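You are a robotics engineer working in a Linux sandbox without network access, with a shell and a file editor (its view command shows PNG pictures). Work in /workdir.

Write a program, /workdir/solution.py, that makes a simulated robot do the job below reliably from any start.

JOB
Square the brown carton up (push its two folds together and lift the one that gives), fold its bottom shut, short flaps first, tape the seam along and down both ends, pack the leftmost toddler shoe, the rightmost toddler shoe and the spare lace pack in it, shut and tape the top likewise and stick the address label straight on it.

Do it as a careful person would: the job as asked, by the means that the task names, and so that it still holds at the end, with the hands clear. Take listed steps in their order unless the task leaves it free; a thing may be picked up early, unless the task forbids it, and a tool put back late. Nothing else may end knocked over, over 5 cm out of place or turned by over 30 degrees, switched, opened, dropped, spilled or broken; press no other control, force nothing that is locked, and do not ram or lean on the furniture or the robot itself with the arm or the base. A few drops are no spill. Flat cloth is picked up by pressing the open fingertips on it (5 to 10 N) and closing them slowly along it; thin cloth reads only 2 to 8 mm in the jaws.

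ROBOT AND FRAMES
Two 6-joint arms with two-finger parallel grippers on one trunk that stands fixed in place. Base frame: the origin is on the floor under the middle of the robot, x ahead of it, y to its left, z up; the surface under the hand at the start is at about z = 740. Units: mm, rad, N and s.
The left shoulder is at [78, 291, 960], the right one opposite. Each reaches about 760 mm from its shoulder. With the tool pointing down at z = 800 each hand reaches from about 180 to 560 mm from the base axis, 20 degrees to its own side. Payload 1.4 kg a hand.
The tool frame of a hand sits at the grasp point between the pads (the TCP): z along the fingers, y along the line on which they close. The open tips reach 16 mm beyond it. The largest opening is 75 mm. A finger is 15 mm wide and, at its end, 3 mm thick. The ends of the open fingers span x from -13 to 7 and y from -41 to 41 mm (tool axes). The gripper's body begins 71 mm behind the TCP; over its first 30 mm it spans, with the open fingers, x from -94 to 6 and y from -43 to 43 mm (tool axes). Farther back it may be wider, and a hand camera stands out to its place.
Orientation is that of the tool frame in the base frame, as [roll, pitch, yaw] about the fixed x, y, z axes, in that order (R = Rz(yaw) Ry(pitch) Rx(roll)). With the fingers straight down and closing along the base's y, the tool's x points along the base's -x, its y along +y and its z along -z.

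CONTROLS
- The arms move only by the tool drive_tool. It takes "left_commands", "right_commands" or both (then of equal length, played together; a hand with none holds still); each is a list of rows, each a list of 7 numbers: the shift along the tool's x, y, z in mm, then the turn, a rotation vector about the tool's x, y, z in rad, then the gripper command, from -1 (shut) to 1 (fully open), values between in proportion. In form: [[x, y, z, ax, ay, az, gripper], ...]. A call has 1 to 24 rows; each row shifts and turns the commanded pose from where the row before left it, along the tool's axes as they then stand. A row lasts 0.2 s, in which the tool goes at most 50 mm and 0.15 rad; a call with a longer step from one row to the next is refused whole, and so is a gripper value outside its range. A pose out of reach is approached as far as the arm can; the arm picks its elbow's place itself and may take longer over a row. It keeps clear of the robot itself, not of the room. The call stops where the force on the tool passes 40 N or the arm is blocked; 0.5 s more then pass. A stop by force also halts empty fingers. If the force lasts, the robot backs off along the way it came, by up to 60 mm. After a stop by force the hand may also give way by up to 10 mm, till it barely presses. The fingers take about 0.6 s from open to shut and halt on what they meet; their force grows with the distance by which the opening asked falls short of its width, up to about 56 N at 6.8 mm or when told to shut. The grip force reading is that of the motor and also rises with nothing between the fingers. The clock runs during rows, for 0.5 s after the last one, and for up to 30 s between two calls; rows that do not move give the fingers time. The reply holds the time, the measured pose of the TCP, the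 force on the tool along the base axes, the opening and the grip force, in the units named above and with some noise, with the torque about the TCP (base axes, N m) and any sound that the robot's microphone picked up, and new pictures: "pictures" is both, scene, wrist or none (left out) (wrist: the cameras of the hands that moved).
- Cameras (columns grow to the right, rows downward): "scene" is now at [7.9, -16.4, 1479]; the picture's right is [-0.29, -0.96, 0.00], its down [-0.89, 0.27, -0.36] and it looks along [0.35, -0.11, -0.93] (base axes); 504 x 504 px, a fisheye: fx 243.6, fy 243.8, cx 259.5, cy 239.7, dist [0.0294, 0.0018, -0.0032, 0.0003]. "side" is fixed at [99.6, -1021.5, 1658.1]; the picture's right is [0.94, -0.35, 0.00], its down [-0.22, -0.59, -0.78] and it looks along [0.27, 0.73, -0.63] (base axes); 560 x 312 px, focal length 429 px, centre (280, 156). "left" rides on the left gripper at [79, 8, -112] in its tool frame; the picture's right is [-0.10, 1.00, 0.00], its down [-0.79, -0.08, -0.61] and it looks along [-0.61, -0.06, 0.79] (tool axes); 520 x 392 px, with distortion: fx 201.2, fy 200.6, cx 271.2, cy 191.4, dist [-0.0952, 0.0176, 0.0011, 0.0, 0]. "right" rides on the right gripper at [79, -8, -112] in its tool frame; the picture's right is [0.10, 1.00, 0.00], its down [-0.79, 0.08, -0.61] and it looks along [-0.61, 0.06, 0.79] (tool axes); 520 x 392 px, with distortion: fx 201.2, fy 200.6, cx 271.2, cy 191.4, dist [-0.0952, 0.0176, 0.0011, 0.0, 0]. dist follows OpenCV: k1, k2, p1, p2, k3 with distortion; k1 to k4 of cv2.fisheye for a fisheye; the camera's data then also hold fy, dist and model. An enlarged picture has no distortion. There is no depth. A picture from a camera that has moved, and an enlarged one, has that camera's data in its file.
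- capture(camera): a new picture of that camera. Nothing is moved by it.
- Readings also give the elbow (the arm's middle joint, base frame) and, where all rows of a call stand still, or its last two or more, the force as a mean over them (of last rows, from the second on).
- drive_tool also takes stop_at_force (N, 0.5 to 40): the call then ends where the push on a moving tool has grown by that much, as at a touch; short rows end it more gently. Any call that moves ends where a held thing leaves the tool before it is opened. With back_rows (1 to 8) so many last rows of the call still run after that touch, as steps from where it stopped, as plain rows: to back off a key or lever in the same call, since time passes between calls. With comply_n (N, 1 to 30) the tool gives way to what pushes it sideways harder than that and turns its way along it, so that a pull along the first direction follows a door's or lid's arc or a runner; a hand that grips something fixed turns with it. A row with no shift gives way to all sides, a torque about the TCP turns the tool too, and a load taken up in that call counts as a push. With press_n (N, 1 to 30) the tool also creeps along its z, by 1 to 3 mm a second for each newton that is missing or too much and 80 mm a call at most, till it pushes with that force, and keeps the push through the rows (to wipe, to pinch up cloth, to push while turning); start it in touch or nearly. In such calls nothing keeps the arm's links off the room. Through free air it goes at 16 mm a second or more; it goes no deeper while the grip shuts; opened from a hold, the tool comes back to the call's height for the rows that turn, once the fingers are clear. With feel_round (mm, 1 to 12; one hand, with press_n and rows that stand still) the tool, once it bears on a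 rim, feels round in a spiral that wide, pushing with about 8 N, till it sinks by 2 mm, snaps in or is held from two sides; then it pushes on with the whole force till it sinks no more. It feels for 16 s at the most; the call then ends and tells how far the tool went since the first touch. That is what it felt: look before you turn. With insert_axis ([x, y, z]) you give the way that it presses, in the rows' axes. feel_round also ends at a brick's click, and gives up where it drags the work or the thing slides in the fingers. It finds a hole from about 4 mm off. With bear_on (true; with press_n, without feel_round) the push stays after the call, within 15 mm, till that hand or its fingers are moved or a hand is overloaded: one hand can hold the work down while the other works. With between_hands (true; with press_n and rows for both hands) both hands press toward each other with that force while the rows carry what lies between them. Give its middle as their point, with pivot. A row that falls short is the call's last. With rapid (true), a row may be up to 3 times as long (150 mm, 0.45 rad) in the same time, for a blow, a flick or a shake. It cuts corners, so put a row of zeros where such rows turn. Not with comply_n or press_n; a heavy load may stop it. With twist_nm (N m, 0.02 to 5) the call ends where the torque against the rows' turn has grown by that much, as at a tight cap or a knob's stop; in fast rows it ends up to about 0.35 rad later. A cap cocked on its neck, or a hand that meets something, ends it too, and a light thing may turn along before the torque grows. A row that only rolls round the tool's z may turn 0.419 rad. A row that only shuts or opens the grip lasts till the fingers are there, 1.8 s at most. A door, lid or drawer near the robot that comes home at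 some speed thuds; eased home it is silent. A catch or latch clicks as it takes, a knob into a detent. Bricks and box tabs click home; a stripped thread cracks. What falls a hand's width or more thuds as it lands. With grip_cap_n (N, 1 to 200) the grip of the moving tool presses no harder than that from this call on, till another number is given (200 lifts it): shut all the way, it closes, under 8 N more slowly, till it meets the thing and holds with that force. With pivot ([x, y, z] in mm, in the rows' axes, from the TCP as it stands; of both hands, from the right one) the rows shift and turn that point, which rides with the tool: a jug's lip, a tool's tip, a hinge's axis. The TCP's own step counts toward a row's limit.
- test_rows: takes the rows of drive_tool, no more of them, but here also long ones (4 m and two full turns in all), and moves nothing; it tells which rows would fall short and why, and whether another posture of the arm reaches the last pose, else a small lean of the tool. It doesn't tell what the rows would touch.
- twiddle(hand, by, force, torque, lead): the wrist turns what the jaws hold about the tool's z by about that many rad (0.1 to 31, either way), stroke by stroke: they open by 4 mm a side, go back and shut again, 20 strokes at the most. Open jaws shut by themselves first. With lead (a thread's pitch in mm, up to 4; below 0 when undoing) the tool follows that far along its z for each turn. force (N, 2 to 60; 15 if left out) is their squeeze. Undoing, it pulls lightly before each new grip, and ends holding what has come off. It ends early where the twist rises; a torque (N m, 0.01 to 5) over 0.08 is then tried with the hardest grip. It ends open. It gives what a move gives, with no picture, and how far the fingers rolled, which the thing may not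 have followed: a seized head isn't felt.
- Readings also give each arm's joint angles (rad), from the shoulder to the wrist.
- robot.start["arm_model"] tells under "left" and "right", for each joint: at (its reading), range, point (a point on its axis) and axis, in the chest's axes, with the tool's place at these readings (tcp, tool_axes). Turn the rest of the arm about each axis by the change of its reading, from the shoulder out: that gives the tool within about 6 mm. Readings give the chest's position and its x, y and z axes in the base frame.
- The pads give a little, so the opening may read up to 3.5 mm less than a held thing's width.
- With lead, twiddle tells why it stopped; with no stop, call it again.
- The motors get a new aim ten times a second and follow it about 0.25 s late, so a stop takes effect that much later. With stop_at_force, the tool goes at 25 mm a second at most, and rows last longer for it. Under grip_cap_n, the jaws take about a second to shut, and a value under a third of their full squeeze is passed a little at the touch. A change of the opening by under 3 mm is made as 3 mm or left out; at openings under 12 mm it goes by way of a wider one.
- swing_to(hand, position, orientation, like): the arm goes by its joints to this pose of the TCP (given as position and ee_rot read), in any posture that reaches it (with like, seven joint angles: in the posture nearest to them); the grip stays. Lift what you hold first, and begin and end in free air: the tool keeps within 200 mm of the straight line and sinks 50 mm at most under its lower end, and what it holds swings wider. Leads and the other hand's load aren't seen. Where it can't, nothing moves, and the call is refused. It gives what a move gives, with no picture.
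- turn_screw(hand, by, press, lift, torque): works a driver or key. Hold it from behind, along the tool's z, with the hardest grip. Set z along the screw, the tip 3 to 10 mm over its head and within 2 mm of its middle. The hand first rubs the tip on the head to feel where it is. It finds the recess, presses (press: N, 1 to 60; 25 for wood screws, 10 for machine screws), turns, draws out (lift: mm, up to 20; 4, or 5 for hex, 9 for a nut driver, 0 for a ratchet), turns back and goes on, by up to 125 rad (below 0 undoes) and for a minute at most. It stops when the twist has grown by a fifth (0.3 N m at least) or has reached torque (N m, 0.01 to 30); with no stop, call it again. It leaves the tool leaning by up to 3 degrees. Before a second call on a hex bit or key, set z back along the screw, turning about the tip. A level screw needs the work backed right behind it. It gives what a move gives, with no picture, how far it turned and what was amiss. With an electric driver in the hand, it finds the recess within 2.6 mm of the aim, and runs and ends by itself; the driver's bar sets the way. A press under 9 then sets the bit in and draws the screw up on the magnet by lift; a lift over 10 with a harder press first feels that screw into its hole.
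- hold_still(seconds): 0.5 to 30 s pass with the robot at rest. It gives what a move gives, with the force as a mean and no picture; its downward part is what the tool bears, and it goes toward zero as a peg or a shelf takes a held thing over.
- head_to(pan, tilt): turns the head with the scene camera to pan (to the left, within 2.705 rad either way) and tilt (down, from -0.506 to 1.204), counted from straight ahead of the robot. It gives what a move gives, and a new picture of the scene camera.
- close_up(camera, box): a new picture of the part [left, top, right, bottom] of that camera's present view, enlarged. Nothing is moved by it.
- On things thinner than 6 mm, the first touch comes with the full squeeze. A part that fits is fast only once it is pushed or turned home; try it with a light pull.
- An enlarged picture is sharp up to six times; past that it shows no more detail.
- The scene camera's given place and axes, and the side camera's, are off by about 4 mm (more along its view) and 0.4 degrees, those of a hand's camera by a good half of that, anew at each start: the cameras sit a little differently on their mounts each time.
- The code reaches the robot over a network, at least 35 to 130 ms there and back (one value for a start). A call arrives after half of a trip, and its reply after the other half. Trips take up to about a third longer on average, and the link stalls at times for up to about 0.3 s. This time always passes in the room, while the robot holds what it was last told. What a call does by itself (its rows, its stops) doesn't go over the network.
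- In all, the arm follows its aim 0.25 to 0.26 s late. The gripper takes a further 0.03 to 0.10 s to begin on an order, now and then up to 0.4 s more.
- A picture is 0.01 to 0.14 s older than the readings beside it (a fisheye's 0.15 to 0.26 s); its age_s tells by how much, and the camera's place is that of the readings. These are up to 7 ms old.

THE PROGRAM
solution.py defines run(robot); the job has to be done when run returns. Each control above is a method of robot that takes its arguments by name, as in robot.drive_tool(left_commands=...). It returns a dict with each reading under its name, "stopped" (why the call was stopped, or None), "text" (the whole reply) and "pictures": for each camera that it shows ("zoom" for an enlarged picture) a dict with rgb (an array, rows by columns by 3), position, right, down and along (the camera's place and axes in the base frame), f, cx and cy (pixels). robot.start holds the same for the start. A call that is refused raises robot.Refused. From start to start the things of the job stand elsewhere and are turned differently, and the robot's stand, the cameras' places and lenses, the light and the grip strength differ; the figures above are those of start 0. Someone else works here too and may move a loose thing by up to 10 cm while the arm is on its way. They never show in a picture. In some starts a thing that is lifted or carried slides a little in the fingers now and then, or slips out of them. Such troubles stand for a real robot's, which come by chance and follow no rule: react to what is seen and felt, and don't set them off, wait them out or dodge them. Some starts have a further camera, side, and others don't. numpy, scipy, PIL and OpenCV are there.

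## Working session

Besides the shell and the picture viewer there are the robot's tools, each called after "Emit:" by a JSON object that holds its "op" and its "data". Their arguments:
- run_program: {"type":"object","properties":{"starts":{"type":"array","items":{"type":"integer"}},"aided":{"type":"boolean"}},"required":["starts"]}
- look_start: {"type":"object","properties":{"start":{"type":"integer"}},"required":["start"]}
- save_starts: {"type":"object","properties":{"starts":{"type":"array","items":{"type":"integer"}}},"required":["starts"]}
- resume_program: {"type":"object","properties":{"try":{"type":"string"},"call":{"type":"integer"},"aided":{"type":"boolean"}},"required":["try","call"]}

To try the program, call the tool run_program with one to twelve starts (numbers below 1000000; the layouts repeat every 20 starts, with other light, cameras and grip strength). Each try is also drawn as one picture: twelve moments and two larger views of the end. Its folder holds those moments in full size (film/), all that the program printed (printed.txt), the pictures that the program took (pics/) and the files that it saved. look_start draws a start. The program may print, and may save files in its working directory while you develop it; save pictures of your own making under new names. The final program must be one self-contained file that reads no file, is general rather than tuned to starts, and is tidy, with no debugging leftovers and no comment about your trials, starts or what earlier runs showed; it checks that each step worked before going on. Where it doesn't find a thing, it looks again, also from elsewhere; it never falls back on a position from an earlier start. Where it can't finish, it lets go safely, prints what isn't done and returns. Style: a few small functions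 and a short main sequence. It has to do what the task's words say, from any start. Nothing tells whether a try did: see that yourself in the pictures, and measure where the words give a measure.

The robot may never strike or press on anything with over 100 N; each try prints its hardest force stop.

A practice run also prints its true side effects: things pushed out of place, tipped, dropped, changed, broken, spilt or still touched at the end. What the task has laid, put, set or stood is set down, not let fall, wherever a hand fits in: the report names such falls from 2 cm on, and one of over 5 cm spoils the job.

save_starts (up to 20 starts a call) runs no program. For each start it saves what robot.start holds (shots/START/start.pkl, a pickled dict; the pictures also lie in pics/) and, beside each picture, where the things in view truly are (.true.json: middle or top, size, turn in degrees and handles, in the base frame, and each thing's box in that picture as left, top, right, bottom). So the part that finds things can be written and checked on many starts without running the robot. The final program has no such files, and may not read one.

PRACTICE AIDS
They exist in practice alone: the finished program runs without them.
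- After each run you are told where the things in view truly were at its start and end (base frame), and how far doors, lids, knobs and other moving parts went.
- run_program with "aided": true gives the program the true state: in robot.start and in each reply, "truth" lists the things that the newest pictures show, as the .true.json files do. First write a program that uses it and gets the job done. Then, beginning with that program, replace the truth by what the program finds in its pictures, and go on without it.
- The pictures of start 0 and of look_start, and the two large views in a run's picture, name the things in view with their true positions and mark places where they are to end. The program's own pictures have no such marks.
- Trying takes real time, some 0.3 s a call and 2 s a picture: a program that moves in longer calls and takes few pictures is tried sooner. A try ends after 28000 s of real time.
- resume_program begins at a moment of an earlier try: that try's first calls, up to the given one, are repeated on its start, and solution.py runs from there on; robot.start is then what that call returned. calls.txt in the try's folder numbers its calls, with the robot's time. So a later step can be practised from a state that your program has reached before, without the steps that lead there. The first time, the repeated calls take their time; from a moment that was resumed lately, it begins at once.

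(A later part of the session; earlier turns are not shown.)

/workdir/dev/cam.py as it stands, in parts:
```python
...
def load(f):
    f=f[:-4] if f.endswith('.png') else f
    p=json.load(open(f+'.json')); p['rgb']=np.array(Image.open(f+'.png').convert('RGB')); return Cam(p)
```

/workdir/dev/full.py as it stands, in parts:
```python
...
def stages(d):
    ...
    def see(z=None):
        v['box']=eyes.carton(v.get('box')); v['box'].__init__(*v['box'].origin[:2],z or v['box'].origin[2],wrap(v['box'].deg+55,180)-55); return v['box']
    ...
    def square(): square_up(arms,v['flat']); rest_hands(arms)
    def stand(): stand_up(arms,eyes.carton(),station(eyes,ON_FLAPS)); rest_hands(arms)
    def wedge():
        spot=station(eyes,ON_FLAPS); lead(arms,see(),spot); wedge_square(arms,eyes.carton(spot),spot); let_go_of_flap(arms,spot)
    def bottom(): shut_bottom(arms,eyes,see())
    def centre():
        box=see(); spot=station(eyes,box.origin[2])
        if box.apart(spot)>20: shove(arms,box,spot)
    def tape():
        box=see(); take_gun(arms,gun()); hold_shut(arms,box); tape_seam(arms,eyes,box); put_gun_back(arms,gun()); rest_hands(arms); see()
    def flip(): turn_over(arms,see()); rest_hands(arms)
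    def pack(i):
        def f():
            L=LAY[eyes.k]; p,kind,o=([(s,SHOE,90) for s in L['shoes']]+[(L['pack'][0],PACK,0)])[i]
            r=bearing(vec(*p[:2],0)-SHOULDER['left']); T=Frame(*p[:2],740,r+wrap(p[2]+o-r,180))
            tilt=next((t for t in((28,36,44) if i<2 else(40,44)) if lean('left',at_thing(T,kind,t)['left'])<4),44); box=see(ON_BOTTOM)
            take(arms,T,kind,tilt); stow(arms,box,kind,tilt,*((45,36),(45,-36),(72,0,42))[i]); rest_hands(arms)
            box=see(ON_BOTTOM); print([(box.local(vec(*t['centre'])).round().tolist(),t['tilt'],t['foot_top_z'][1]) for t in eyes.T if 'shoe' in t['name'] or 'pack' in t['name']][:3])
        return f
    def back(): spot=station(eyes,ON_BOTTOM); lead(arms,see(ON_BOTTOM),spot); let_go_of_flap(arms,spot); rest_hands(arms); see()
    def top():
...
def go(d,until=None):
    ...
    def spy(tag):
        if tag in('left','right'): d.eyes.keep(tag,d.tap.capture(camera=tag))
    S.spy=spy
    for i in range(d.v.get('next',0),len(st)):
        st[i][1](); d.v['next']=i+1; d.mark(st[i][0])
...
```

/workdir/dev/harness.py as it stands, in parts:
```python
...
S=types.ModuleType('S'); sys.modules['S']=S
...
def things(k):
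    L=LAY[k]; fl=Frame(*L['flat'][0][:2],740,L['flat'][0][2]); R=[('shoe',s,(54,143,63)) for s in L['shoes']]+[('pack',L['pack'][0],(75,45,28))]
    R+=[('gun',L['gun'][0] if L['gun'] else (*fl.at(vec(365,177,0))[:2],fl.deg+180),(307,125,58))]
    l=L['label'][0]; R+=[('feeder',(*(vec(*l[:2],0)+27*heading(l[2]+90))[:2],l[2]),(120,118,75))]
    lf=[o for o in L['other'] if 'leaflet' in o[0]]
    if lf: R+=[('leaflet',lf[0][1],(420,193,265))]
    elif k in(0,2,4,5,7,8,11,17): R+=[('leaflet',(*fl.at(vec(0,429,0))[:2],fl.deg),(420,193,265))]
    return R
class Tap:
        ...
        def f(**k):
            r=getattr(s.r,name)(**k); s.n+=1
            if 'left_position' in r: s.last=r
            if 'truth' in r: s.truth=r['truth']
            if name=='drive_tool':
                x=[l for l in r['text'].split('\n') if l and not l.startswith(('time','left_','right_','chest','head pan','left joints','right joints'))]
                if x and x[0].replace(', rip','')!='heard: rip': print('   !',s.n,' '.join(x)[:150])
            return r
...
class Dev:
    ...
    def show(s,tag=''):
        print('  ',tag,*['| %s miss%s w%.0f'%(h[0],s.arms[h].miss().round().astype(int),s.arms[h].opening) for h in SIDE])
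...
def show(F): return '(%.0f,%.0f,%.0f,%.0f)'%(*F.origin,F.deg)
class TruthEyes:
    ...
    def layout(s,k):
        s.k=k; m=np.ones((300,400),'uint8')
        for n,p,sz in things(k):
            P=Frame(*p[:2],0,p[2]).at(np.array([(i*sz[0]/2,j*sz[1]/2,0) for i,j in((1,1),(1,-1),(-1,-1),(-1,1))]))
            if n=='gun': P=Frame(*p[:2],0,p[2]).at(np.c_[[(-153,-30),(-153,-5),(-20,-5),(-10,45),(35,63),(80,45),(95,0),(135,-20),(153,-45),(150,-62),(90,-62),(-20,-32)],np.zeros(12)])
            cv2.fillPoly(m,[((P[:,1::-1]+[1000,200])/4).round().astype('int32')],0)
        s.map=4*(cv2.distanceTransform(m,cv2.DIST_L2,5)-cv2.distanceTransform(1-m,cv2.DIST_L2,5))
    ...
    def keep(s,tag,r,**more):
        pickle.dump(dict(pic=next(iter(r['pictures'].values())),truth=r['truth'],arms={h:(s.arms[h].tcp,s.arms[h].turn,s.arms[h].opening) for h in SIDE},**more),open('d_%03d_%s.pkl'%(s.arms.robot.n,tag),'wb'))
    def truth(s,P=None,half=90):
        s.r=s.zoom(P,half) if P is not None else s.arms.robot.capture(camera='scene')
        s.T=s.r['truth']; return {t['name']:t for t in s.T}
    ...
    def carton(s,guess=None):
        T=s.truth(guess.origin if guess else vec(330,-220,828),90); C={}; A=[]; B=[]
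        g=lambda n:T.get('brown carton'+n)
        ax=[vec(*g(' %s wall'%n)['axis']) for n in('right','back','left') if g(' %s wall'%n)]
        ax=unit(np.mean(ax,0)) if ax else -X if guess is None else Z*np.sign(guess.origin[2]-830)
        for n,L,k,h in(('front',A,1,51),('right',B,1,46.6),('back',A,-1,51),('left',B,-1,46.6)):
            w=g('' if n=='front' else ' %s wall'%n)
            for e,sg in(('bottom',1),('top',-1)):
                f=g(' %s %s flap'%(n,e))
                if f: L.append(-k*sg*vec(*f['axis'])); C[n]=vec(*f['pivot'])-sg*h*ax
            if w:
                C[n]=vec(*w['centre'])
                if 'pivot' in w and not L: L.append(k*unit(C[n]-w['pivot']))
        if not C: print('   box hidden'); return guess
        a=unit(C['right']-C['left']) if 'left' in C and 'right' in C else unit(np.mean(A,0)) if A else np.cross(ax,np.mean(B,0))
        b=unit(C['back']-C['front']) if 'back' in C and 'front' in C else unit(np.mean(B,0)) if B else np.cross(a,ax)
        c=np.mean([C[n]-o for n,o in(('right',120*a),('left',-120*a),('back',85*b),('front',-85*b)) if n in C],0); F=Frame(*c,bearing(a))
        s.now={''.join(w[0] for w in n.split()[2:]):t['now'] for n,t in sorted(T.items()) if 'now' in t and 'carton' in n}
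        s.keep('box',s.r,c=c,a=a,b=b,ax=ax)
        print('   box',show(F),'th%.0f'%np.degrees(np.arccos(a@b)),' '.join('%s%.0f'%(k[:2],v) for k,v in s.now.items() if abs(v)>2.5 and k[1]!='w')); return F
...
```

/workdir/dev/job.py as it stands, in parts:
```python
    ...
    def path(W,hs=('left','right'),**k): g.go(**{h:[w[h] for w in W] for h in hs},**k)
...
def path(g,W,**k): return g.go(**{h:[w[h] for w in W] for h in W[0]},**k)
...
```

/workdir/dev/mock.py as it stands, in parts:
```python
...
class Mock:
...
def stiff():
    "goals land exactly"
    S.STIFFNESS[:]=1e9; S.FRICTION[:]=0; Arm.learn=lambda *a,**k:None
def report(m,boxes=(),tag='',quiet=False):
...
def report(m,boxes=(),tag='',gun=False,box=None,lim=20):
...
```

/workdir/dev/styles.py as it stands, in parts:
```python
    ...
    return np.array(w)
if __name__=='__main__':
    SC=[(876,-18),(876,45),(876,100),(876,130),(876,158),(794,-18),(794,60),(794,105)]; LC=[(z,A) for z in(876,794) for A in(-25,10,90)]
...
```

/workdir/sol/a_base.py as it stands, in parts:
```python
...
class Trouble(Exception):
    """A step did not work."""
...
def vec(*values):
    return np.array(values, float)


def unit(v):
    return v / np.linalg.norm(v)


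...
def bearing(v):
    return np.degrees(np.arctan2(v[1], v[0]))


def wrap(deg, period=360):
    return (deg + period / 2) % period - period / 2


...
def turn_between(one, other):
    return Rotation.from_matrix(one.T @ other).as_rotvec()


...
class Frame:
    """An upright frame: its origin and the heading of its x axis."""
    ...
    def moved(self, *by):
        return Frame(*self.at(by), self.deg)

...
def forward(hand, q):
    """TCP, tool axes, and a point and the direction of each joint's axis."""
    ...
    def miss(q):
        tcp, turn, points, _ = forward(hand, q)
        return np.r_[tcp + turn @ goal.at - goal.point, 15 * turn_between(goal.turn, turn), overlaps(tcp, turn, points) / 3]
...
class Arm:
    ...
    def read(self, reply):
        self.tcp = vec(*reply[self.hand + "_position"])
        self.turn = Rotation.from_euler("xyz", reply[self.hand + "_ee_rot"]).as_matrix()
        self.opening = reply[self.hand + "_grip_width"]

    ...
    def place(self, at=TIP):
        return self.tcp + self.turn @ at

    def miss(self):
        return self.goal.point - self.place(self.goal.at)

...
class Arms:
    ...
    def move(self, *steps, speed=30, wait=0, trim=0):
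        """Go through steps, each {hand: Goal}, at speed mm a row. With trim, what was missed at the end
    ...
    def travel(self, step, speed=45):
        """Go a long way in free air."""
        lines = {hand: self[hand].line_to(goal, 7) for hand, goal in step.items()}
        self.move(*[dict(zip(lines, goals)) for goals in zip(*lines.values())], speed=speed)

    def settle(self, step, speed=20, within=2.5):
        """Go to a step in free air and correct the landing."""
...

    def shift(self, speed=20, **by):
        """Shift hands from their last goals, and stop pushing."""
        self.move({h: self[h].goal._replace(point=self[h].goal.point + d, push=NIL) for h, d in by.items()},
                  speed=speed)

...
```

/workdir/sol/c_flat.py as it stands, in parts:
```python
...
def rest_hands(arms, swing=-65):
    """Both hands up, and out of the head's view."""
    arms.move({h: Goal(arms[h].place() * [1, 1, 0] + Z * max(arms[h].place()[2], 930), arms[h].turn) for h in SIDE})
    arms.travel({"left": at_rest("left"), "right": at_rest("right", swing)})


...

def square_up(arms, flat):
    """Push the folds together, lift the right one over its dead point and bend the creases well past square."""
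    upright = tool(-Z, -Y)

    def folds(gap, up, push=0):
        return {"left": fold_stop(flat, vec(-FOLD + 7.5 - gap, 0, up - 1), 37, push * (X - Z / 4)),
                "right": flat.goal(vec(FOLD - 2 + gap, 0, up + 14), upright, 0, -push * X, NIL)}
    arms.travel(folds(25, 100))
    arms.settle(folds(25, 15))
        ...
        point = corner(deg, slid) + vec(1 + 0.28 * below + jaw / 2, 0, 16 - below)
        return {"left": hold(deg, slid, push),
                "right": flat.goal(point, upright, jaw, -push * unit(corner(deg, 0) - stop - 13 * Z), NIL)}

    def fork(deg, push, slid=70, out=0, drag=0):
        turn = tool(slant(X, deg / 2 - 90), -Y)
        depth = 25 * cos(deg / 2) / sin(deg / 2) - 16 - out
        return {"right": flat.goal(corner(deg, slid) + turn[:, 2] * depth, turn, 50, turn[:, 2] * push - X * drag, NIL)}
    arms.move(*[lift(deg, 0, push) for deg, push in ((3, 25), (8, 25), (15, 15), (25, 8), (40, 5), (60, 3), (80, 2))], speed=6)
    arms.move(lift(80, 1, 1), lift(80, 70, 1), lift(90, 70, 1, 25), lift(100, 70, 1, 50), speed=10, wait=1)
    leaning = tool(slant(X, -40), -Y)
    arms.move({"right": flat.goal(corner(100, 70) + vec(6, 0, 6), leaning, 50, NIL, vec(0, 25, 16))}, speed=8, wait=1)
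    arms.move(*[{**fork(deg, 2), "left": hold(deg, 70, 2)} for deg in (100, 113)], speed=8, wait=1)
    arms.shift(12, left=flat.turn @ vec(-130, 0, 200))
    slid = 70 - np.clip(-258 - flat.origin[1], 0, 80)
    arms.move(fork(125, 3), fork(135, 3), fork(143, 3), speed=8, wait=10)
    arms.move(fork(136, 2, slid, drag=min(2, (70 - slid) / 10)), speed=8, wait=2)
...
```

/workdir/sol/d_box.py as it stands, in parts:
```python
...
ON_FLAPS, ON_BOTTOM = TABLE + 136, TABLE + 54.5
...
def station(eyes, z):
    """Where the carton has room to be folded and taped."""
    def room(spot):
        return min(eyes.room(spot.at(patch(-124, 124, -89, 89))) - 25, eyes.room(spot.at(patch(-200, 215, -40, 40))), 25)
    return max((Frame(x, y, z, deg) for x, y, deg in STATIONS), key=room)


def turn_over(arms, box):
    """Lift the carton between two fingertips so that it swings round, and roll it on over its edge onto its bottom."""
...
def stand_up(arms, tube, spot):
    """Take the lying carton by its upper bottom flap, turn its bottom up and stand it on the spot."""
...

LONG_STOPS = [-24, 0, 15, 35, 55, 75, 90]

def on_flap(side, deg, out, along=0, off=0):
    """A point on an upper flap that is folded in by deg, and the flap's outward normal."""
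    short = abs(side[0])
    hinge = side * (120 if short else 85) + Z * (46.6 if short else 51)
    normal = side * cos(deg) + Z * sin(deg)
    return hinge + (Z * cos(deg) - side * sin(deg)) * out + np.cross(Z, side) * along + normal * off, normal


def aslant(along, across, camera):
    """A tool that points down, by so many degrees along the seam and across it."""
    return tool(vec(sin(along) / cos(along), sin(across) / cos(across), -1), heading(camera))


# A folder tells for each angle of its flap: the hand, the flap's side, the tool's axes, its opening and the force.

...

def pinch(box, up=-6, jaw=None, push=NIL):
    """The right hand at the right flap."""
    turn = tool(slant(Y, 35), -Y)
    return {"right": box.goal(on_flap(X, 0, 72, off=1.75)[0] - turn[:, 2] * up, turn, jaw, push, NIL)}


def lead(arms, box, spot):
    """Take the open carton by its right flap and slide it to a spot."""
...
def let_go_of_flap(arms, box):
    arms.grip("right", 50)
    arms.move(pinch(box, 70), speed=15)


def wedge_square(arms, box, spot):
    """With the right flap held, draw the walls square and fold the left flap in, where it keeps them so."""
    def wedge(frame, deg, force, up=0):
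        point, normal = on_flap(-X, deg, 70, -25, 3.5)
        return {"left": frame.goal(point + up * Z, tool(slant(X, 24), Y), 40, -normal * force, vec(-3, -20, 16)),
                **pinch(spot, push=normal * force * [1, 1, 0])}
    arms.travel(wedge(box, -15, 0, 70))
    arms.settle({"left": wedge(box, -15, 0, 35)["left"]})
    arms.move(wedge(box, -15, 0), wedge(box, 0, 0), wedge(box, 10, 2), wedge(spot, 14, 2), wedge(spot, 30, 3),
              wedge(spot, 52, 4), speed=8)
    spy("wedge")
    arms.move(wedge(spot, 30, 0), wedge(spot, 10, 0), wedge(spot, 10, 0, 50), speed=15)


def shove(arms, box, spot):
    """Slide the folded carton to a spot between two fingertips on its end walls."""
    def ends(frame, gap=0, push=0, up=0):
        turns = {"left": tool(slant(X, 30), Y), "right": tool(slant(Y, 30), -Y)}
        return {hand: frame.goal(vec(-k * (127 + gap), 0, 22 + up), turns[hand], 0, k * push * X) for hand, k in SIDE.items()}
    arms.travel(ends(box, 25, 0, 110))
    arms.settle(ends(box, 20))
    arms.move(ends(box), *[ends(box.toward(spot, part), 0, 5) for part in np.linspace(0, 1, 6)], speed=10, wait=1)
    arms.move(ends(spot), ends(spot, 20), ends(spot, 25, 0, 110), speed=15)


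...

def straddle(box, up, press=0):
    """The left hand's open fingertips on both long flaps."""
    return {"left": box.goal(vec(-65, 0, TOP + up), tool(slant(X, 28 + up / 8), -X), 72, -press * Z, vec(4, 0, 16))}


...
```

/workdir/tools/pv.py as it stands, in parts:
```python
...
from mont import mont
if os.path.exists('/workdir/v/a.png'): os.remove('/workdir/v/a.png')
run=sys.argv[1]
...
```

Emit:
{"op": "run_program", "data": {"starts": [28,23,35,40], "aided": true}}

```text
start 28: the program ran to its end; ended at 54 s after 31 calls; force stops 1, the hardest at 40 N; side effects: shoe carton back is still touched; picture: runs/081_start28/film.png
truly, at the start (base frame, mm): toddler shoe middle [606.0, -82.0, 771.0], turned -146.0 degrees; brown carton inside top [330.0, -186.0, 828.0], turned -149.0 degrees; toddler shoe middle [529.0, -128.0, 771.0], turned -152.0 degrees; spare lace pack middle [454.0, -3.0, 754.0], turned -85.0 degrees; address label middle [647.0, -244.0, 815.0], turned -149.0 degrees; brown carton back top flap middle [257.0, -393.0, 752.0], turned to 0.0 degrees (shut 90.0, open 0.0); brown carton back wall middle [208.0, -313.0, 752.0], turned to 178.0 degrees (shut 90.0, open 0.0); brown carton front top flap middle [402.0, -304.0, 742.0], turned to 0.0 degrees (shut 90.0, open 0.0); brown carton left top flap middle [430.0, -283.0, 749.0], turned to 0.0 degrees (shut 90.0, open 0.0); brown carton left wall middle [383.0, -206.0, 749.0], turned to 2.0 degrees (shut 90.0, open 0.0); brown carton back bottom flap middle [160.0, -233.0, 752.0], turned to 0.0 degrees (shut 90.0, open 0.0); brown carton front bottom flap middle [304.0, -144.0, 742.0], turned to 0.0 degrees (shut 90.0, open 0.0); brown carton left bottom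 flap middle [337.0, -129.0, 749.0], turned to 0.0 degrees (shut 90.0, open 0.0); carton leaflet middle [504.0, -634.0, 873.0], turned -149.0 degrees; red tape gun middle [59.0, -609.0, 769.0], turned 31.0 degrees; label feeder middle [660.0, -266.0, 777.0], turned -149.0 degrees
truly, at the end (base frame, mm): brown carton middle [317.0, -242.0, 742.0], turned -89.0 degrees; toddler shoe middle [606.0, -82.0, 771.0], turned -146.0 degrees; brown carton inside top [272.0, -242.0, 829.0], turned -89.0 degrees; toddler shoe middle [529.0, -128.0, 771.0], turned -152.0 degrees; spare lace pack middle [454.0, -3.0, 754.0], turned -85.0 degrees; address label middle [647.0, -244.0, 815.0], turned -149.0 degrees; brown carton left wall middle [316.0, -207.0, 749.0], turned to 2.0 degrees (shut 90.0, open 0.0); brown carton back wall middle [319.0, -412.0, 752.0], turned to 178.0 degrees (shut 90.0, open 0.0); brown carton right bottom flap middle [229.0, -448.0, 745.0], turned to 0.0 degrees (shut 90.0, open 0.0); brown carton left top flap middle [406.0, -205.0, 749.0], turned to 0.0 degrees (shut 90.0, open 0.0); brown carton left bottom flap middle [226.0, -208.0, 748.0], turned to 0.2 degrees (shut 90.0, open 0.0); brown carton back top flap middle [413.0, -410.0, 751.0], turned to 0.3 degrees (shut 90.0, open 0.0); brown carton back bottom flap middle [225.0, -413.0, 752.0], turned to 0.0 degrees (shut 90.0, open 0.0); brown carton front top flap middle [410.0, -240.0, 742.0], turned to -0.0 degrees (shut 90.0, open 0.0); brown carton front bottom flap middle [223.0, -243.0, 742.0], turned to 0.1 degrees (shut 90.0, open 0.0); carton leaflet middle [504.0, -634.0, 873.0], turned -149.0 degrees
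truly, parts that move: brown carton back top flap turns from 90 (shut) to 0 (open) degrees: 0 at the start, 0 to 0.5 on the way, 0.3 at the end; brown carton back wall turns from 90 (shut) to 0 (open) degrees: 178 at the start, 178 to 178 on the way, 178 at the end; brown carton front top flap turns from 90 (shut) to 0 (open) degrees: 0 at the start, 0 to 0 on the way, -0 at the end; brown carton left top flap turns from 90 (shut) to 0 (open) degrees: 0 at the start, 0 to 0 on the way, 0 at the end; brown carton left wall turns from 90 (shut) to 0 (open) degrees: 2 at the start, 2 to 2 on the way, 2 at the end; brown carton back bottom flap turns from 90 (shut) to 0 (open) degrees: 0 at the start, 0 to 0 on the way, 0 at the end; brown carton front bottom flap turns from 90 (shut) to 0 (open) degrees: 0 at the start, 0 to 0.1 on the way, 0.1 at the end; brown carton left bottom flap turns from 90 (shut) to 0 (open) degrees: 0 at the start, 0 to 0.4 on the way, 0.2 at the end
   flat (280,-269,740,-149)
   flat (280,-269,740,-149)
   flat (280,-269,740,-149)
   flat (300,-294,740,-117)
   flat (316,-321,740,-89)
== flat: call 27 t45
   ! 31 stops so far: 1, the hardest at 40 N stopped in row 12 (left hand): the force on the tool passed its limit at 40 N (the readings are from after the st
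TROUBLE stopped in row 12 (left hand): the force on the tool passed its limit at 40 N (the readings are from after the stop); the commanded pose is now the measured one

start 23: the program ran to its end; ended at 292 s after 149 calls; force stops 0; side effects: shoe carton front bottom is still touched; parcel gun is still touched; shoe carton back bottom is still touched; picture: runs/081_start23/film.png
truly, at the start (base frame, mm): brown carton middle [405.0, -44.0, 742.0], turned -102.0 degrees; toddler shoe middle [570.0, 231.0, 771.0], turned -128.0 degrees; brown carton inside top [362.0, -34.0, 828.0], turned -102.0 degrees; toddler shoe middle [501.0, 129.0, 771.0], turned -113.0 degrees; spare lace pack middle [434.0, 261.0, 754.0], turned -31.0 degrees; address label middle [673.0, 30.0, 815.0], turned -102.0 degrees; red tape gun middle [242.0, -484.0, 769.0], turned 49.0 degrees; brown carton left bottom flap middle [325.0, 9.0, 749.0], turned to 0.0 degrees (shut 90.0, open 0.0); brown carton right wall middle [362.0, -244.0, 745.0], turned to 2.0 degrees (shut 90.0, open 0.0); brown carton right bottom flap middle [274.0, -225.0, 745.0], turned to -0.0 degrees (shut 90.0, open 0.0); brown carton left wall middle [413.0, -9.0, 749.0], turned to 2.0 degrees (shut 90.0, open 0.0); brown carton back wall middle [369.0, -210.0, 752.0], turned to 178.0 degrees (shut 90.0, open 0.0); brown carton back bottom flap middle [278.0, -190.0, 752.0], turned to 0.0 degrees (shut 90.0, open 0.0); brown carton front bottom flap middle [313.0, -24.0, 742.0], turned to 0.0 degrees (shut 90.0, open 0.0); shoe wipe middle [165.0, -674.0, 747.0], its own corners [[159.0, -665.0, 749.0], [160.0, -677.0, 744.0], [172.0, -684.0, 746.0], [173.0, -676.0, 741.0]], 49%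 lying open; brown carton back top flap middle [461.0, -230.0, 752.0], turned to 0.0 degrees (shut 90.0, open 0.0)
truly, at the end (base frame, mm): brown carton middle [264.0, -131.0, 876.0], turned -49.0 degrees; toddler shoe middle [570.0, 231.0, 771.0], turned -128.0 degrees; brown carton inside top [330.0, -75.0, 921.0], turned -49.0 degrees; toddler shoe middle [501.0, 129.0, 771.0], turned -113.0 degrees; spare lace pack middle [434.0, 261.0, 754.0], turned -31.0 degrees; address label middle [673.0, 30.0, 815.0], turned -102.0 degrees; brown carton front bottom flap middle [291.0, -108.0, 952.0], turned to 54.9 degrees (shut 90.0, open 0.0); brown carton left bottom flap middle [280.0, -18.0, 924.0], turned to 89.0 degrees (shut 90.0, open 0.0); red tape gun middle [319.0, -168.0, 1043.0], turned -11.0 degrees; brown carton back bottom flap middle [399.0, -24.0, 970.0], turned to 1.9 degrees (shut 90.0, open 0.0); brown carton left wall middle [253.0, 16.0, 876.0], turned to 87.7 degrees (shut 90.0, open 0.0); brown carton back wall middle [400.0, -23.0, 876.0], turned to 92.3 degrees (shut 90.0, open 0.0); brown carton right bottom flap middle [402.0, -158.0, 883.0], turned to 158.6 degrees (shut 90.0, open 0.0); brown carton right wall middle [411.0, -170.0, 876.0], turned to 87.7 degrees (shut 90.0, open 0.0); brown carton front top flap middle [268.0, -128.0, 783.0], turned to 6.2 degrees (shut 90.0, open 0.0); brown carton left top flap middle [254.0, 15.0, 786.0], turned to 1.5 degrees (shut 90.0, open 0.0)
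truly, parts that move: brown carton left bottom flap turns from 90 (shut) to 0 (open) degrees: 0 at the start, 0 to 159.9 on the way, 89 at the end; brown carton right wall turns from 90 (shut) to 0 (open) degrees: 2 at the start, 2 to 135 on the way, 87.7 at the end; brown carton right bottom flap turns from 90 (shut) to 0 (open) degrees: -0 at the start, -1 to 160.1 on the way, 158.6 at the end; brown carton left wall turns from 90 (shut) to 0 (open) degrees: 2 at the start, 2 to 135 on the way, 87.7 at the end; brown carton back wall turns from 90 (shut) to 0 (open) degrees: 178 at the start, 45 to 178 on the way, 92.3 at the end; brown carton back bottom flap turns from 90 (shut) to 0 (open) degrees: 0 at the start, -27.2 to 23 on the way, 1.9 at the end; brown carton front bottom flap turns from 90 (shut) to 0 (open) degrees: 0 at the start, -2.7 to 70.8 on the way, 54.9 at the end; brown carton back top flap turns from 90 (shut) to 0 (open) degrees: 0 at the start, -1.5 to 2.7 on the way, 0.5 at the end
   flat (387,-126,740,-102)
   flat (387,-126,740,-102)
   flat (387,-126,740,-102)
   flat (324,-127,740,-89)
== flat: call 17 t25
== square: call 34 t81
   box (319,-102,829,-91) th88 
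pinch 2.7
== stand: call 47 t110
   box (419,-175,876,-46) th77 
   box (420,-182,876,-42) th82 bb-8
== wedge: call 60 t137
   box (432,-180,876,-47) th86 bb-8 lb22
   box (427,-178,876,-48) th88 bb-8 lb92 rb93
== bottom: call 86 t178
   box (338,-233,876,-49) th88 fb35 lb88 rb88
== centre: call 94 t196
   box (382,-158,876,-33) th91 bb6 fb34 lb86 rb88
  align -6
  align 38
   ! 149 stops so far: 1 stopped in row 3 (left hand): the arm was blocked; the commanded pose is now the measured one
TROUBLE stopped in row 3 (left hand): the arm was blocked; the commanded pose is now the measured one

start 35: the program crashed; ended at 6 s after 4 calls; force stops 0; side effects: none; picture: runs/081_start35/film.png
truly, at the start (base frame, mm): brown carton middle [366.0, -46.0, 742.0], turned -110.0 degrees; toddler shoe middle [592.0, 221.0, 771.0], turned -146.0 degrees; brown carton inside top [324.0, -31.0, 828.0], turned -110.0 degrees; toddler shoe middle [578.0, 85.0, 771.0], turned -137.0 degrees; spare lace pack middle [460.0, 154.0, 754.0], turned -67.0 degrees; address label middle [691.0, -73.0, 815.0], turned -101.0 degrees; brown carton back wall middle [308.0, -206.0, 752.0], turned to 178.0 degrees (shut 90.0, open 0.0); brown carton back bottom flap middle [220.0, -174.0, 752.0], turned to 0.0 degrees (shut 90.0, open 0.0); brown carton front bottom flap middle [278.0, -14.0, 742.0], turned to 0.0 degrees (shut 90.0, open 0.0); brown carton back top flap middle [396.0, -238.0, 752.0], turned to 0.0 degrees (shut 90.0, open 0.0); brown carton left wall middle [378.0, -13.0, 749.0], turned to 2.0 degrees (shut 90.0, open 0.0); brown carton left bottom flap middle [294.0, 18.0, 749.0], turned to 0.0 degrees (shut 90.0, open 0.0); brown carton front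 top flap middle [454.0, -78.0, 742.0], turned to 0.0 degrees (shut 90.0, open 0.0); brown carton left top flap middle [463.0, -44.0, 749.0], turned to 0.0 degrees (shut 90.0, open 0.0); red tape gun middle [303.0, -511.0, 769.0], turned 50.0 degrees
truly, at the end (base frame, mm): brown carton middle [366.0, -46.0, 742.0], turned -110.0 degrees; toddler shoe middle [592.0, 221.0, 771.0], turned -146.0 degrees; brown carton inside top [324.0, -31.0, 828.0], turned -110.0 degrees; toddler shoe middle [578.0, 85.0, 771.0], turned -137.0 degrees; spare lace pack middle [460.0, 154.0, 754.0], turned -67.0 degrees; address label middle [691.0, -73.0, 815.0], turned -101.0 degrees; red tape gun middle [303.0, -511.0, 769.0], turned 50.0 degrees; shoe wipe middle [43.0, -612.0, 747.0], its own corners [[39.0, -602.0, 749.0], [37.0, -614.0, 744.0], [47.0, -623.0, 746.0], [50.0, -615.0, 741.0]], 49% lying open; yellow tub middle [109.0, -762.0, 767.0], turned -44.0 degrees; brown carton left bottom flap middle [294.0, 18.0, 749.0], turned to 0.0 degrees (shut 90.0, open 0.0); unlaced sneaker middle [-90.0, -757.0, 800.0], turned 136.0 degrees; brown carton front bottom flap middle [278.0, -14.0, 742.0], turned to 0.0 degrees (shut 90.0, open 0.0); brown carton right wall middle [296.0, -239.0, 745.0], turned to 2.0 degrees (shut 90.0, open 0.0)
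truly, parts that move: brown carton back wall turns from 90 (shut) to 0 (open) degrees: 178 at the start, 178 to 178 on the way, 178 at the end; brown carton back bottom flap turns from 90 (shut) to 0 (open) degrees: 0 at the start, 0 to 0 on the way, 0 at the end; brown carton front bottom flap turns from 90 (shut) to 0 (open) degrees: 0 at the start, 0 to 0 on the way, 0 at the end; brown carton back top flap turns from 90 (shut) to 0 (open) degrees: 0 at the start, 0 to 0 on the way, 0 at the end; brown carton left wall turns from 90 (shut) to 0 (open) degrees: 2 at the start, 2 to 2 on the way, 2 at the end; brown carton left bottom flap turns from 90 (shut) to 0 (open) degrees: 0 at the start, 0 to 0 on the way, 0 at the end; brown carton front top flap turns from 90 (shut) to 0 (open) degrees: 0 at the start, 0 to 0 on the way, 0 at the end; brown carton left top flap turns from 90 (shut) to 0 (open) degrees: 0 at the start, 0 to 0 on the way, 0 at the end
Traceback (most recent call last):
  File "solution.py", line 4, in run
    try: go(Dev(robot))
         ~~^^^^^^^^^^^^
  File "/workdir/dev/full.py", line 39, in go
    st[i][1](); d.v['next']=i+1; d.mark(st[i][0])
    ~~~~~~~~^^
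  File "/workdir/dev/full.py", line 7, in flat
    def flat(): rest_hands(arms); eyes.survey(); v['flat']=lay_out(arms,eyes)
                                  ~~~~~~~~~~~^^
  File "/workdir/dev/harness.py", line 79, in survey
    s.head=Picture(s.arms.call('head_to',pan=-.3,tilt=1.1)['pictures']['scene']); f=s.flat()
                                                                                    ~~~~~~^^
  File "/workdir/dev/harness.py", line 83, in flat
    T=s.truth(vec(350,-180,740),110); w,k=[(T['brown carton %s wall'%n],k) for n,k in(('right',-120),('left',120),('back',-85)) if 'brown carton %s wall'%n in T][0]
                                          ~~~~~~~~~~~~~~~~~~~~~~~~~~~~~~~~~~~~~~~~~~~~~~~~~~~~~~~~~~~~~~~~~~~~~~~~~~~~~~~~~~~~~~~~~~~~~~~~~~~~~~~~~~~~~~~~~~~~~~~^^^
IndexError: list index out of range

start 40: the program ran to its end; ended at 336 s after 168 calls; force stops 1, the hardest at 40 N; side effects: shoe carton is still touched; shoe carton left is still touched; shoe carton front bottom is still touched; parcel gun is still touched; shoe carton back bottom is still touched; picture: runs/081_start40/film.png
truly, at the start (base frame, mm): toddler shoe middle [511.0, 138.0, 771.0], turned -123.0 degrees; brown carton inside top [297.0, -66.0, 828.0], turned -126.0 degrees; toddler shoe middle [458.0, 65.0, 771.0], turned -129.0 degrees; spare lace pack middle [656.0, 110.0, 754.0], turned -42.0 degrees; address label middle [611.0, 4.0, 815.0], turned -126.0 degrees; brown carton back wall middle [234.0, -230.0, 752.0], turned to 178.0 degrees (shut 90.0, open 0.0); brown carton left wall middle [354.0, -64.0, 749.0], turned to 2.0 degrees (shut 90.0, open 0.0); brown carton back top flap middle [311.0, -285.0, 752.0], turned to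 0.0 degrees (shut 90.0, open 0.0); brown carton front top flap middle [410.0, -147.0, 742.0], turned to 0.0 degrees (shut 90.0, open 0.0); brown carton back bottom flap middle [158.0, -175.0, 752.0], turned to 0.0 degrees (shut 90.0, open 0.0); brown carton left top flap middle [427.0, -116.0, 749.0], turned to 0.0 degrees (shut 90.0, open 0.0); brown carton front bottom flap middle [257.0, -37.0, 742.0], turned to 0.0 degrees (shut 90.0, open 0.0); brown carton left bottom flap middle [281.0, -11.0, 749.0], turned to 0.0 degrees (shut 90.0, open 0.0); label feeder middle [633.0, -11.0, 777.0], turned -126.0 degrees; red tape gun middle [212.0, -561.0, 769.0], turned 54.0 degrees; carton leaflet middle [632.0, -411.0, 873.0], turned -126.0 degrees
truly, at the end (base frame, mm): brown carton middle [241.0, -115.0, 877.0], turned -47.0 degrees; toddler shoe middle [511.0, 138.0, 771.0], turned -123.0 degrees; brown carton inside top [305.0, -57.0, 923.0], turned -47.0 degrees; toddler shoe middle [458.0, 65.0, 771.0], turned -129.0 degrees; spare lace pack middle [656.0, 110.0, 754.0], turned -42.0 degrees; address label middle [611.0, 4.0, 815.0], turned -126.0 degrees; brown carton left bottom flap middle [252.0, -2.0, 925.0], turned to 89.1 degrees (shut 90.0, open 0.0); red tape gun middle [304.0, -149.0, 1042.0], turned -11.0 degrees; brown carton front bottom flap middle [268.0, -90.0, 949.0], turned to 60.5 degrees (shut 90.0, open 0.0); brown carton left wall middle [225.0, 31.0, 877.0], turned to 87.7 degrees (shut 90.0, open 0.0); brown carton back bottom flap middle [382.0, 6.0, 971.0], turned to -17.2 degrees (shut 90.0, open 0.0); brown carton back wall middle [373.0, -2.0, 879.0], turned to 92.3 degrees (shut 90.0, open 0.0); brown carton right bottom flap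 middle [377.0, -134.0, 887.0], turned to 153.9 degrees (shut 90.0, open 0.0); brown carton left top flap middle [227.0, 31.0, 787.0], turned to 1.1 degrees (shut 90.0, open 0.0); brown carton right wall middle [390.0, -149.0, 879.0], turned to 87.7 degrees (shut 90.0, open 0.0); brown carton front top flap middle [243.0, -115.0, 783.0], turned to 0.6 degrees (shut 90.0, open 0.0)
truly, parts that move: brown carton back wall turns from 90 (shut) to 0 (open) degrees: 178 at the start, 45 to 178 on the way, 92.3 at the end; brown carton left wall turns from 90 (shut) to 0 (open) degrees: 2 at the start, 2 to 135 on the way, 87.7 at the end; brown carton back top flap turns from 90 (shut) to 0 (open) degrees: 0 at the start, -1.4 to 1.1 on the way, -1.4 at the end; brown carton front top flap turns from 90 (shut) to 0 (open) degrees: 0 at the start, -1.4 to 5.4 on the way, 0.6 at the end; brown carton back bottom flap turns from 90 (shut) to 0 (open) degrees: 0 at the start, -26.4 to 19.8 on the way, -17.2 at the end; brown carton left top flap turns from 90 (shut) to 0 (open) degrees: 0 at the start, 0 to 1.4 on the way, 1.1 at the end; brown carton front bottom flap turns from 90 (shut) to 0 (open) degrees: 0 at the start, -3.8 to 81.7 on the way, 60.5 at the end; brown carton left bottom flap turns from 90 (shut) to 0 (open) degrees: 0 at the start, 0 to 163.7 on the way, 89.1 at the end
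   flat (283,-161,740,-126)
   flat (283,-161,740,-126)
   flat (283,-161,740,-126)
   flat (293,-192,740,-106)
   flat (307,-234,740,-87)
   flat (310,-234,740,-91)
== flat: call 37 t65
== square: call 55 t125
   box (308,-208,828,-93) th86 
pinch 2.9
== stand: call 68 t156
   box (408,-147,876,-48) th80 
   box (403,-159,876,-40) th85 bb-7
== wedge: call 82 t184
   box (418,-152,876,-47) th92 bb-7 lb24
   box (418,-151,876,-46) th88 bb-7 lb96 rb96
== bottom: call 108 t225
   box (352,-209,876,-45) th88 bb4 fb36 lb89 rb89
== centre: call 115 t242
   box (311,-94,876,-27) th88 fb33 lb89 rb89
  align -1
  align 38
   ! 168 stops so far: 1, the hardest at 40 N stopped in row 9 (right hand): the force on the tool passed its limit at 40 N (the readings are from after the st
TROUBLE stopped in row 9 (right hand): the force on the tool passed its limit at 40 N (the readings are from after the stop); the commanded pose is now the measured one
```

```bash
cd /workdir
python3 - <<'E'
s=open('/workdir/sol/d_box.py').read()
a=s.index('# A folder tells'); b=s.index('def pinch(box')
s=s[:a]+'''# A folder tells for each angle of its flap: the hand, the flap's side, the tool's axes, its opening, the force
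# and the place along the flap.

def left_folder(deg):
    return "left", -X, aslant(np.interp(deg, [0, 90, 130, 158], [42, 40, 28, 15]), 0, 180), 0, 2 + deg / 40, 0


def right_folder(deg):
    knots = [5, -12, -20, -8], [28, 24, 22, 12], [-75, -62, -52, -55]
    return "right", X, aslant(*[np.interp(deg, [0, 90, 130, 158], k) for k in knots]), 0, 2 + deg / 40, 0


def keeper(deg):
    return "right", X, aslant(4, 0, -147), 0, 2 + deg / 40, -42


def back_folder(deg):
    return "left", Y, aslant(50, -45, -170), 0, 4 + deg / 30, 35


def front_folder(deg):
    return "right", -Y, aslant(0, 45, -90), 66, 4 + deg / 30, 10


def folding(box, folder, deg, push=1, up=0):
    hand, side, turn, jaw, force, along = folder(deg)
    point, normal = on_flap(side, deg, 66, along, 6.5)
    return {hand: box.goal(point + up * Z, turn, jaw, -normal * force * push * np.clip(deg / 12, 0, 1))}


def fold(arms, box, folder, stops, share=1.0):
    """Fold a flap while the other hand, where it is, takes a share of the level push."""
    hand = folder(0)[0]
    other = arms["right" if hand == "left" else "left"]
    hold = other.goal

    def step(deg):
        goal = folding(box, folder, deg)[hand]
        return {hand: goal, other.hand: hold._replace(push=hold.push - goal.push * [share, share, 0])}
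    arms.travel(folding(box, folder, stops[0] - 4, 0, 60))
    arms.settle(folding(box, folder, stops[0], 0))
    for last, deg in zip(stops, stops[1:]):
        arms.move(step((last + deg) / 2), step(deg), speed=10, trim=6, wait=8 * (deg > 155))
    spy("box")


def let_spring(arms, box, folder, deg):
    arms.move(*[folding(box, folder, d, 0) for d in range(deg - 20, 20, -20)], folding(box, folder, 30, 0, 55), speed=15)


def wall_stop(box, side, gap=0, up=0):
    """Open fingertips against a wall."""
    hand, turn = ("left", aslant(42, 0, 180)) if side[0] else ("right", aslant(0, 45, -90))
    return {hand: box.goal(side * ((127 if side[0] else 92) + gap) + vec(20 * side[1], 0, 25 + up), turn, 66)}


def back_up(arms, box, side):
    arms.travel(wall_stop(box, side, 35, 135))
    arms.settle(wall_stop(box, side, 25))
    arms.move(wall_stop(box, side), speed=8)


'''+s[b:]
a=s.index('def shove('); b=s.index('def straddle')
s=s[:a]+'''def fold_short_flaps(arms, eyes, box, packed):
    """The goods keep the right flap from being bent well past square, so over them it stays held down."""
    fold(arms, box, left_folder, SHORT_STOPS)
    let_spring(arms, box, left_folder, 158)
    let_go_of_flap(arms, box)
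    box = eyes.carton(box)
    back_up(arms, box, -X)
    stops = SHORT_STOPS[:5] + [96] if packed else SHORT_STOPS
    fold(arms, box, right_folder, stops)
    let_spring(arms, box, right_folder, stops[-1])
    if packed:
        fold(arms, box, keeper, [30, 55, 80, 90])
        arms.bear("right", -16 * Z)
    arms.move(wall_stop(box, -X, 30), wall_stop(box, -X, 40, 150))


def fold_long_flaps(arms, box, packed):
    if not packed:
        back_up(arms, box, -Y)
    fold(arms, box, back_folder, LONG_STOPS, 0.5 if packed else 1)
    arms.bear("left", -17 * Z)
    if packed:
        let_spring(arms, box, keeper, 94)
    else:
        arms.move(wall_stop(box, -Y, 35), wall_stop(box, -Y, 35, 100))
    fold(arms, box, front_folder, LONG_STOPS, 0.5)
    arms.bear("right", -15 * Z)
    spy("box")
    let_spring(arms, box, back_folder, 90)
    let_spring(arms, box, front_folder, 90)


'''+s[b:]
s=s.replace("LONG_STOPS = [-24, 0, 15, 35, 55, 75, 90]","SHORT_STOPS, LONG_STOPS = [-24, 0, 30, 60, 85, 105, 125, 145, 158], [-24, 0, 15, 35, 55, 75, 90]")
s=s.replace('''    spy("wedge")\n''','')
open('/workdir/sol/d_box.py','w').write(s)
s=open('/workdir/sol/a_base.py').read()
s=s.replace('''    def shift(self''','''    def bear(self, hand, push):
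        """Push on what the hand touches with this force, wherever it turns out to be."""
        arm, start, way = self[hand], self[hand].goal.point, unit(push)
        self.move({hand: arm.goal._replace(push=push)}, speed=6)
        for _ in range(2):
            sunk = (arm.place(arm.goal.at) - start) @ way
            if abs(sunk) > 22:
                raise Trouble(f"the {hand} hand doesn't bear where it should")
            self.move({hand: arm.goal._replace(point=start + way * sunk)}, speed=6, trim=3)
        print("   bear %s %.0f" % (hand, sunk), arm.miss())

    def shift(self''')
open('/workdir/sol/a_base.py','w').write(s)
s=open('/workdir/dev/full.py').read()
a=s.index("    def wedge()"); b=s.index("    def tape()")
s=s[:a]+'''    def wedge():
        spot=station(eyes,ON_FLAPS); lead(arms,see(),spot); wedge_square(arms,eyes.carton(spot),spot)
    def shorts(): fold_short_flaps(arms,eyes,see(),False)
    def longs(): fold_long_flaps(arms,see(),False)
'''+s[b:]
a=s.index("    def back()"); b=s.index("def go(")
s=s[:a]+'''    def back(): lead(arms,see(ON_BOTTOM),station(eyes,ON_BOTTOM))
    def shorts2(): fold_short_flaps(arms,eyes,see(),True)
    def longs2(): fold_long_flaps(arms,see(),True)
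    return [('flat',flat),('square',square),('stand',stand),('wedge',wedge),('shorts',shorts),('longs',longs),('tape',tape),('flip',flip),('p0',pack(0)),('p1',pack(1)),('p2',pack(2)),('back',back),('shorts2',shorts2),('longs2',longs2),('tape2',tape)]
'''+s[b:]
s=s.replace("        if tag in('left','right'): d.eyes.keep(tag,d.tap.capture(camera=tag))\n","        if tag in('left','right'): d.eyes.keep(tag,d.tap.capture(camera=tag))\n        if tag=='box': d.eyes.carton(d.v['box'])\n")
s=s.replace("def stand(): stand_up(arms,eyes.carton(),station(eyes,ON_FLAPS)); rest_hands(arms)","def stand(): v['box']=station(eyes,ON_FLAPS); stand_up(arms,eyes.carton(),v['box']); rest_hands(arms)")
s=s.replace("def flip(): turn_over(arms,see()); rest_hands(arms)","def flip(): turn_over(arms,see()); rest_hands(arms); v['box']=v['box'].moved(-75,0,ON_BOTTOM-ON_FLAPS)")
open('/workdir/dev/full.py','w').write(s)
s=open('/workdir/dev/harness.py').read()
s=s.replace("F=Frame(*c,bearing(a))\n        s.now","F=Frame(*c,wrap(bearing(a)+55,180)-55)\n        s.now")
s=s.replace("T=s.truth(vec(350,-180,740),110); w,k","T=s.truth(); T.update(s.truth(vec(350,-180,740),110)); w,k")
open('/workdir/dev/harness.py','w').write(s)
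E
cat tools/t_box.py; python3 - <<'E'
import pickle,glob,cv2,numpy as np
fs=sorted(glob.glob('/workdir/runs/081_start23/d_*'))+sorted(glob.glob('/workdir/runs/081_start40/d_*'))
print([f.split('/')[-1][2:-4] for f in fs])
E
```

```text
import sys; sys.path.insert(0,'/workdir/dev')
from mock import *
_p=S.posture; worst={}
def post(h,g,*a):
    q=_p(h,g,*a); worst[h]=max(worst.get(h,0),round(np.degrees(np.linalg.norm(turn_between(g.turn,forward(h,q)[1]))))); return q
S.posture=post
stiff(); S.print=lambda *a,**k:None; Arm.strain=lambda s:NIL
def first(r):
    for x,z in((162,0),(135,0),(135,60),(113,66)): r.go(x,z,92,0,0)
    return 130
S.tape_first_end=first
for k in map(int,sys.argv[1:]):
    m=Mock(); arms=Arms(m); e=TruthEyes(None); e.layout(k); f=Frame(*LAY[k]['flat'][0][:2],740,LAY[k]['flat'][0][2]); rest_hands(arms); s=squaring_spot(e,f); T=things(k); T2=[t for t in T if t[0]!='gun']
    g=[t for t in T if t[0]=='gun'][0][1]; gun=Frame(*g[:2],769,g[2]); m.log=[]
    b=station(e,ON_FLAPS); print(k,show(b)); 
    for name,fn,G in(('stand',lambda:(stand_up(arms,s.moved(-10,0,86)),rest_hands(arms)),0),('wedge',lambda:(lead(arms,s.moved(-10,20,136),b),wedge_square(arms,b,b),let_go_of_flap(arms,b)),0),('short',lambda:fold_pair(arms,b,short_folders,[0,30,60,90,120,140,158],lambda d:1),0),
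       ('long',lambda:fold_pair(arms,b,long_folders,[0,30,60,90],lambda d:1),0),('hold',lambda:(rest_hands(arms),take_gun(arms,gun),hold_shut(arms,b)),2),('tape',lambda:tape_seam(arms,b),1),('back',lambda:put_gun_back(arms,gun),1)):
        try: worst.clear(); fn(); report(m,T2 if G else T,'   '+name+str({h[0]:v for h,v in worst.items() if v>4}),G==1,lim=15)
        except Trouble as x: print('   ',name,x)
['004_flat', '005_survey', '006_survey', '007_survey', '008_flat', '009_flat', '017_flat', '035_box', '048_box', '054_box', '061_box', '075_box', '087_box', '095_box', '097_right', '099_right', '103_right', '115_roller', '143_roller', '004_flat', '005_survey', '006_survey', '007_survey', '008_flat', '009_flat', '019_flat', '029_flat', '037_flat', '056_box', '069_box', '075_box', '083_box', '098_box', '109_box', '116_box', '118_right', '120_right', '126_right', '138_roller', '165_roller']
```

```bash
cd /workdir; python3 - <<'E'
s=open('/workdir/sol/d_box.py').read()
a=s.index('def folding('); b=s.index('def wall_stop')
s=s[:a]+'''def folding(arms, box, folders, deg, push=1, up=0):
    """A hand that folds nothing holds the carton where it is, against the other's push."""
    step = {}
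    for hand, side, turn, jaw, force, along in (folder(deg) for folder in folders):
        point, normal = on_flap(side, deg, 66, along, 6.5)
        step[hand] = goal = box.goal(point + up * Z, turn, jaw, -normal * force * push * np.clip(deg / 12, 0, 1))
    for hand in SIDE.keys() - step.keys():
        down = arms[hand].goal.push * Z
        step[hand] = arms[hand].goal._replace(push=down - goal.push * [1, 1, 0] * (0.5 if down.any() else 1))
    return step


def fold(arms, box, folders, stops):
    arms.travel(folding(arms, box, folders, stops[0] - 4, 0, 60))
    arms.settle(folding(arms, box, folders, stops[0], 0), within=4)
    for last, deg in zip(stops, stops[1:]):
        arms.move(*[folding(arms, box, folders, d) for d in ((last + deg) / 2, deg)], speed=10, trim=6, wait=8 * (deg > 155))
    spy("box")


def let_spring(arms, box, folders, deg):
    steps = [folding(arms, box, folders, d, 0) for d in range(deg - 20, 20, -20)]
    arms.move(*steps, folding(arms, box, folders, 30, 0, 55), speed=15)


'''+s[b:]
a=s.index('def fold_short_flaps('); b=s.index('def straddle')
s=s[:a]+'''def fold_short_flaps(arms, eyes, box, packed):
    """Goods keep the right flap from being bent well past square, so over them it stays held down."""
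    fold(arms, box, [left_folder], TO_SQUARE + PAST_SQUARE)
    let_spring(arms, box, [left_folder], 158)
    let_go_of_flap(arms, box)
    box = eyes.carton(box)
    back_up(arms, box, -X)
    fold(arms, box, [right_folder], TO_SQUARE + [96])
    let_spring(arms, box, [right_folder], 96)
    if packed:
        fold(arms, box, [keeper], TO_SQUARE[3:])
        arms.bear("right", -16 * Z)
    back_off(arms, box, -X)
    if not packed:
        fold(arms, box, [left_folder, right_folder], [35, 65, 90] + PAST_SQUARE)
        let_spring(arms, box, [left_folder, right_folder], 158)


def fold_long_flaps(arms, box, packed):
    if not packed:
        back_up(arms, box, -Y)
    fold(arms, box, [back_folder], TO_SQUARE)
    arms.bear("left", -17 * Z)
    if packed:
        let_spring(arms, box, [keeper], 94)
    else:
        back_off(arms, box, -Y)
    fold(arms, box, [front_folder], TO_SQUARE)
    arms.bear("right", -15 * Z)
    spy("box")
    let_spring(arms, box, [back_folder, front_folder], 90)


'''+s[b:]
s=s.replace("SHORT_STOPS, LONG_STOPS = [-24, 0, 30, 60, 85, 105, 125, 145, 158], [-24, 0, 15, 35, 55, 75, 90]","TO_SQUARE, PAST_SQUARE = [-24, 0, 16, 35, 55, 75, 90], [108, 126, 144, 158]")
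s=s.replace('''def pinch(box''','''def back_off(arms, box, side):
    arms.move(wall_stop(box, side, 30), wall_stop(box, side, 35, 135))


def pinch(box''')
open('/workdir/sol/d_box.py','w').write(s)
s=open('/workdir/sol/c_flat.py').read()
s=s.replace("def square_up(arms, flat):","def square_up(arms, flat, most=21):").replace("((3, 25), (8, 25), (15, 15)","((3, most), (8, most), (15, 15)")
open('/workdir/sol/c_flat.py','w').write(s)
E
cat > tools/t_box.py <<'E'
import sys; sys.path.insert(0,'/workdir/dev')
from mock import *
_p=S.posture; worst={}
def post(h,g,*a):
    q=_p(h,g,*a); worst[h]=max(worst.get(h,0),round(np.degrees(np.linalg.norm(turn_between(g.turn,forward(h,q)[1]))))); return q
S.posture=post
stiff(); S.print=lambda *a,**k:None; Arm.strain=lambda s:NIL
for k in map(int,sys.argv[1:]):
  for z in(ON_FLAPS,ON_BOTTOM):
    m=Mock(); arms=Arms(m); e=TruthEyes(None); e.layout(k); e.carton=lambda b:b; rest_hands(arms); T=things(k); m.log=[]
    b=station(e,z); print(k,show(b)); P=z<800
    for name,fn in(('lead',lambda:lead(arms,b,b)),('short',lambda:fold_short_flaps(arms,e,b,P)),('long',lambda:fold_long_flaps(arms,b,P))):
        try: worst.clear(); fn(); report(m,T,'   '+name+str({h[0]:v for h,v in worst.items() if v>4}),lim=15)
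        except Trouble as x: print('   ',name,x)
E
python3 tools/t_box.py 8 3 0
```

```text
8 (375,-255,876,-58)
   lead{} 
   short{} hands 4@33
   long{'l': 9} hands 1@25
8 (375,-255,794,-58)
   lead{} 
   short{} 
   long{} hands 1@22
3 (430,-180,876,-48)
   lead{} 
   short{} hands 4@33
   long{} hands 1@25
3 (430,-180,794,-48)
   lead{} 
   short{} 
   long{} hands 1@22
0 (415,-150,876,-48)
   lead{} 
   short{} hands 4@33
   long{} hands 1@25
0 (415,-150,794,-48)
   lead{} 
   short{} 
   long{} hands 1@22
```

```bash
cd /workdir; cat > tools/dv.py <<'E'
# dv.py cols scale globs...  -> v/a.png of data pickles
import sys,glob,pickle,cv2,numpy as np
def sheet(ims,names,cols,scale,out='/workdir/v/a.png',gamma=.7):
    H=max(i.shape[0] for i in ims); W=max(i.shape[1] for i in ims); h,w=int(H*scale),int(W*scale)
    M=np.zeros((h*-(-len(ims)//cols),w*cols,3),'uint8')
    for n,(im,t) in enumerate(zip(ims,names)):
        im=cv2.resize((255*(im/255)**gamma).astype('uint8'),(int(im.shape[1]*scale),int(im.shape[0]*scale)),interpolation=cv2.INTER_AREA); cv2.putText(im,str(t),(3,12),0,.4,(255,255,0),1)
        M[n//cols*h:n//cols*h+im.shape[0],n%cols*w:n%cols*w+im.shape[1]]=im
    cv2.imwrite(out,M[...,::-1])
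if __name__=='__main__':
    fs=[f for g in sys.argv[3:] for f in sorted(glob.glob('/workdir/runs/'+g))]
    sheet([pickle.load(open(f,'rb'))['pic']['rgb'] for f in fs],[f[14:-4].replace('start','').replace('d_','') for f in fs],int(sys.argv[1]),float(sys.argv[2]))
E
python3 tools/dv.py 4 .72 '081_start23/d_00[4567]*' '081_start23/d_*box*' '081_start23/d_115*' '081_start23/d_*right*' '081_start28/d_007*'
```

```text
(no output)
```

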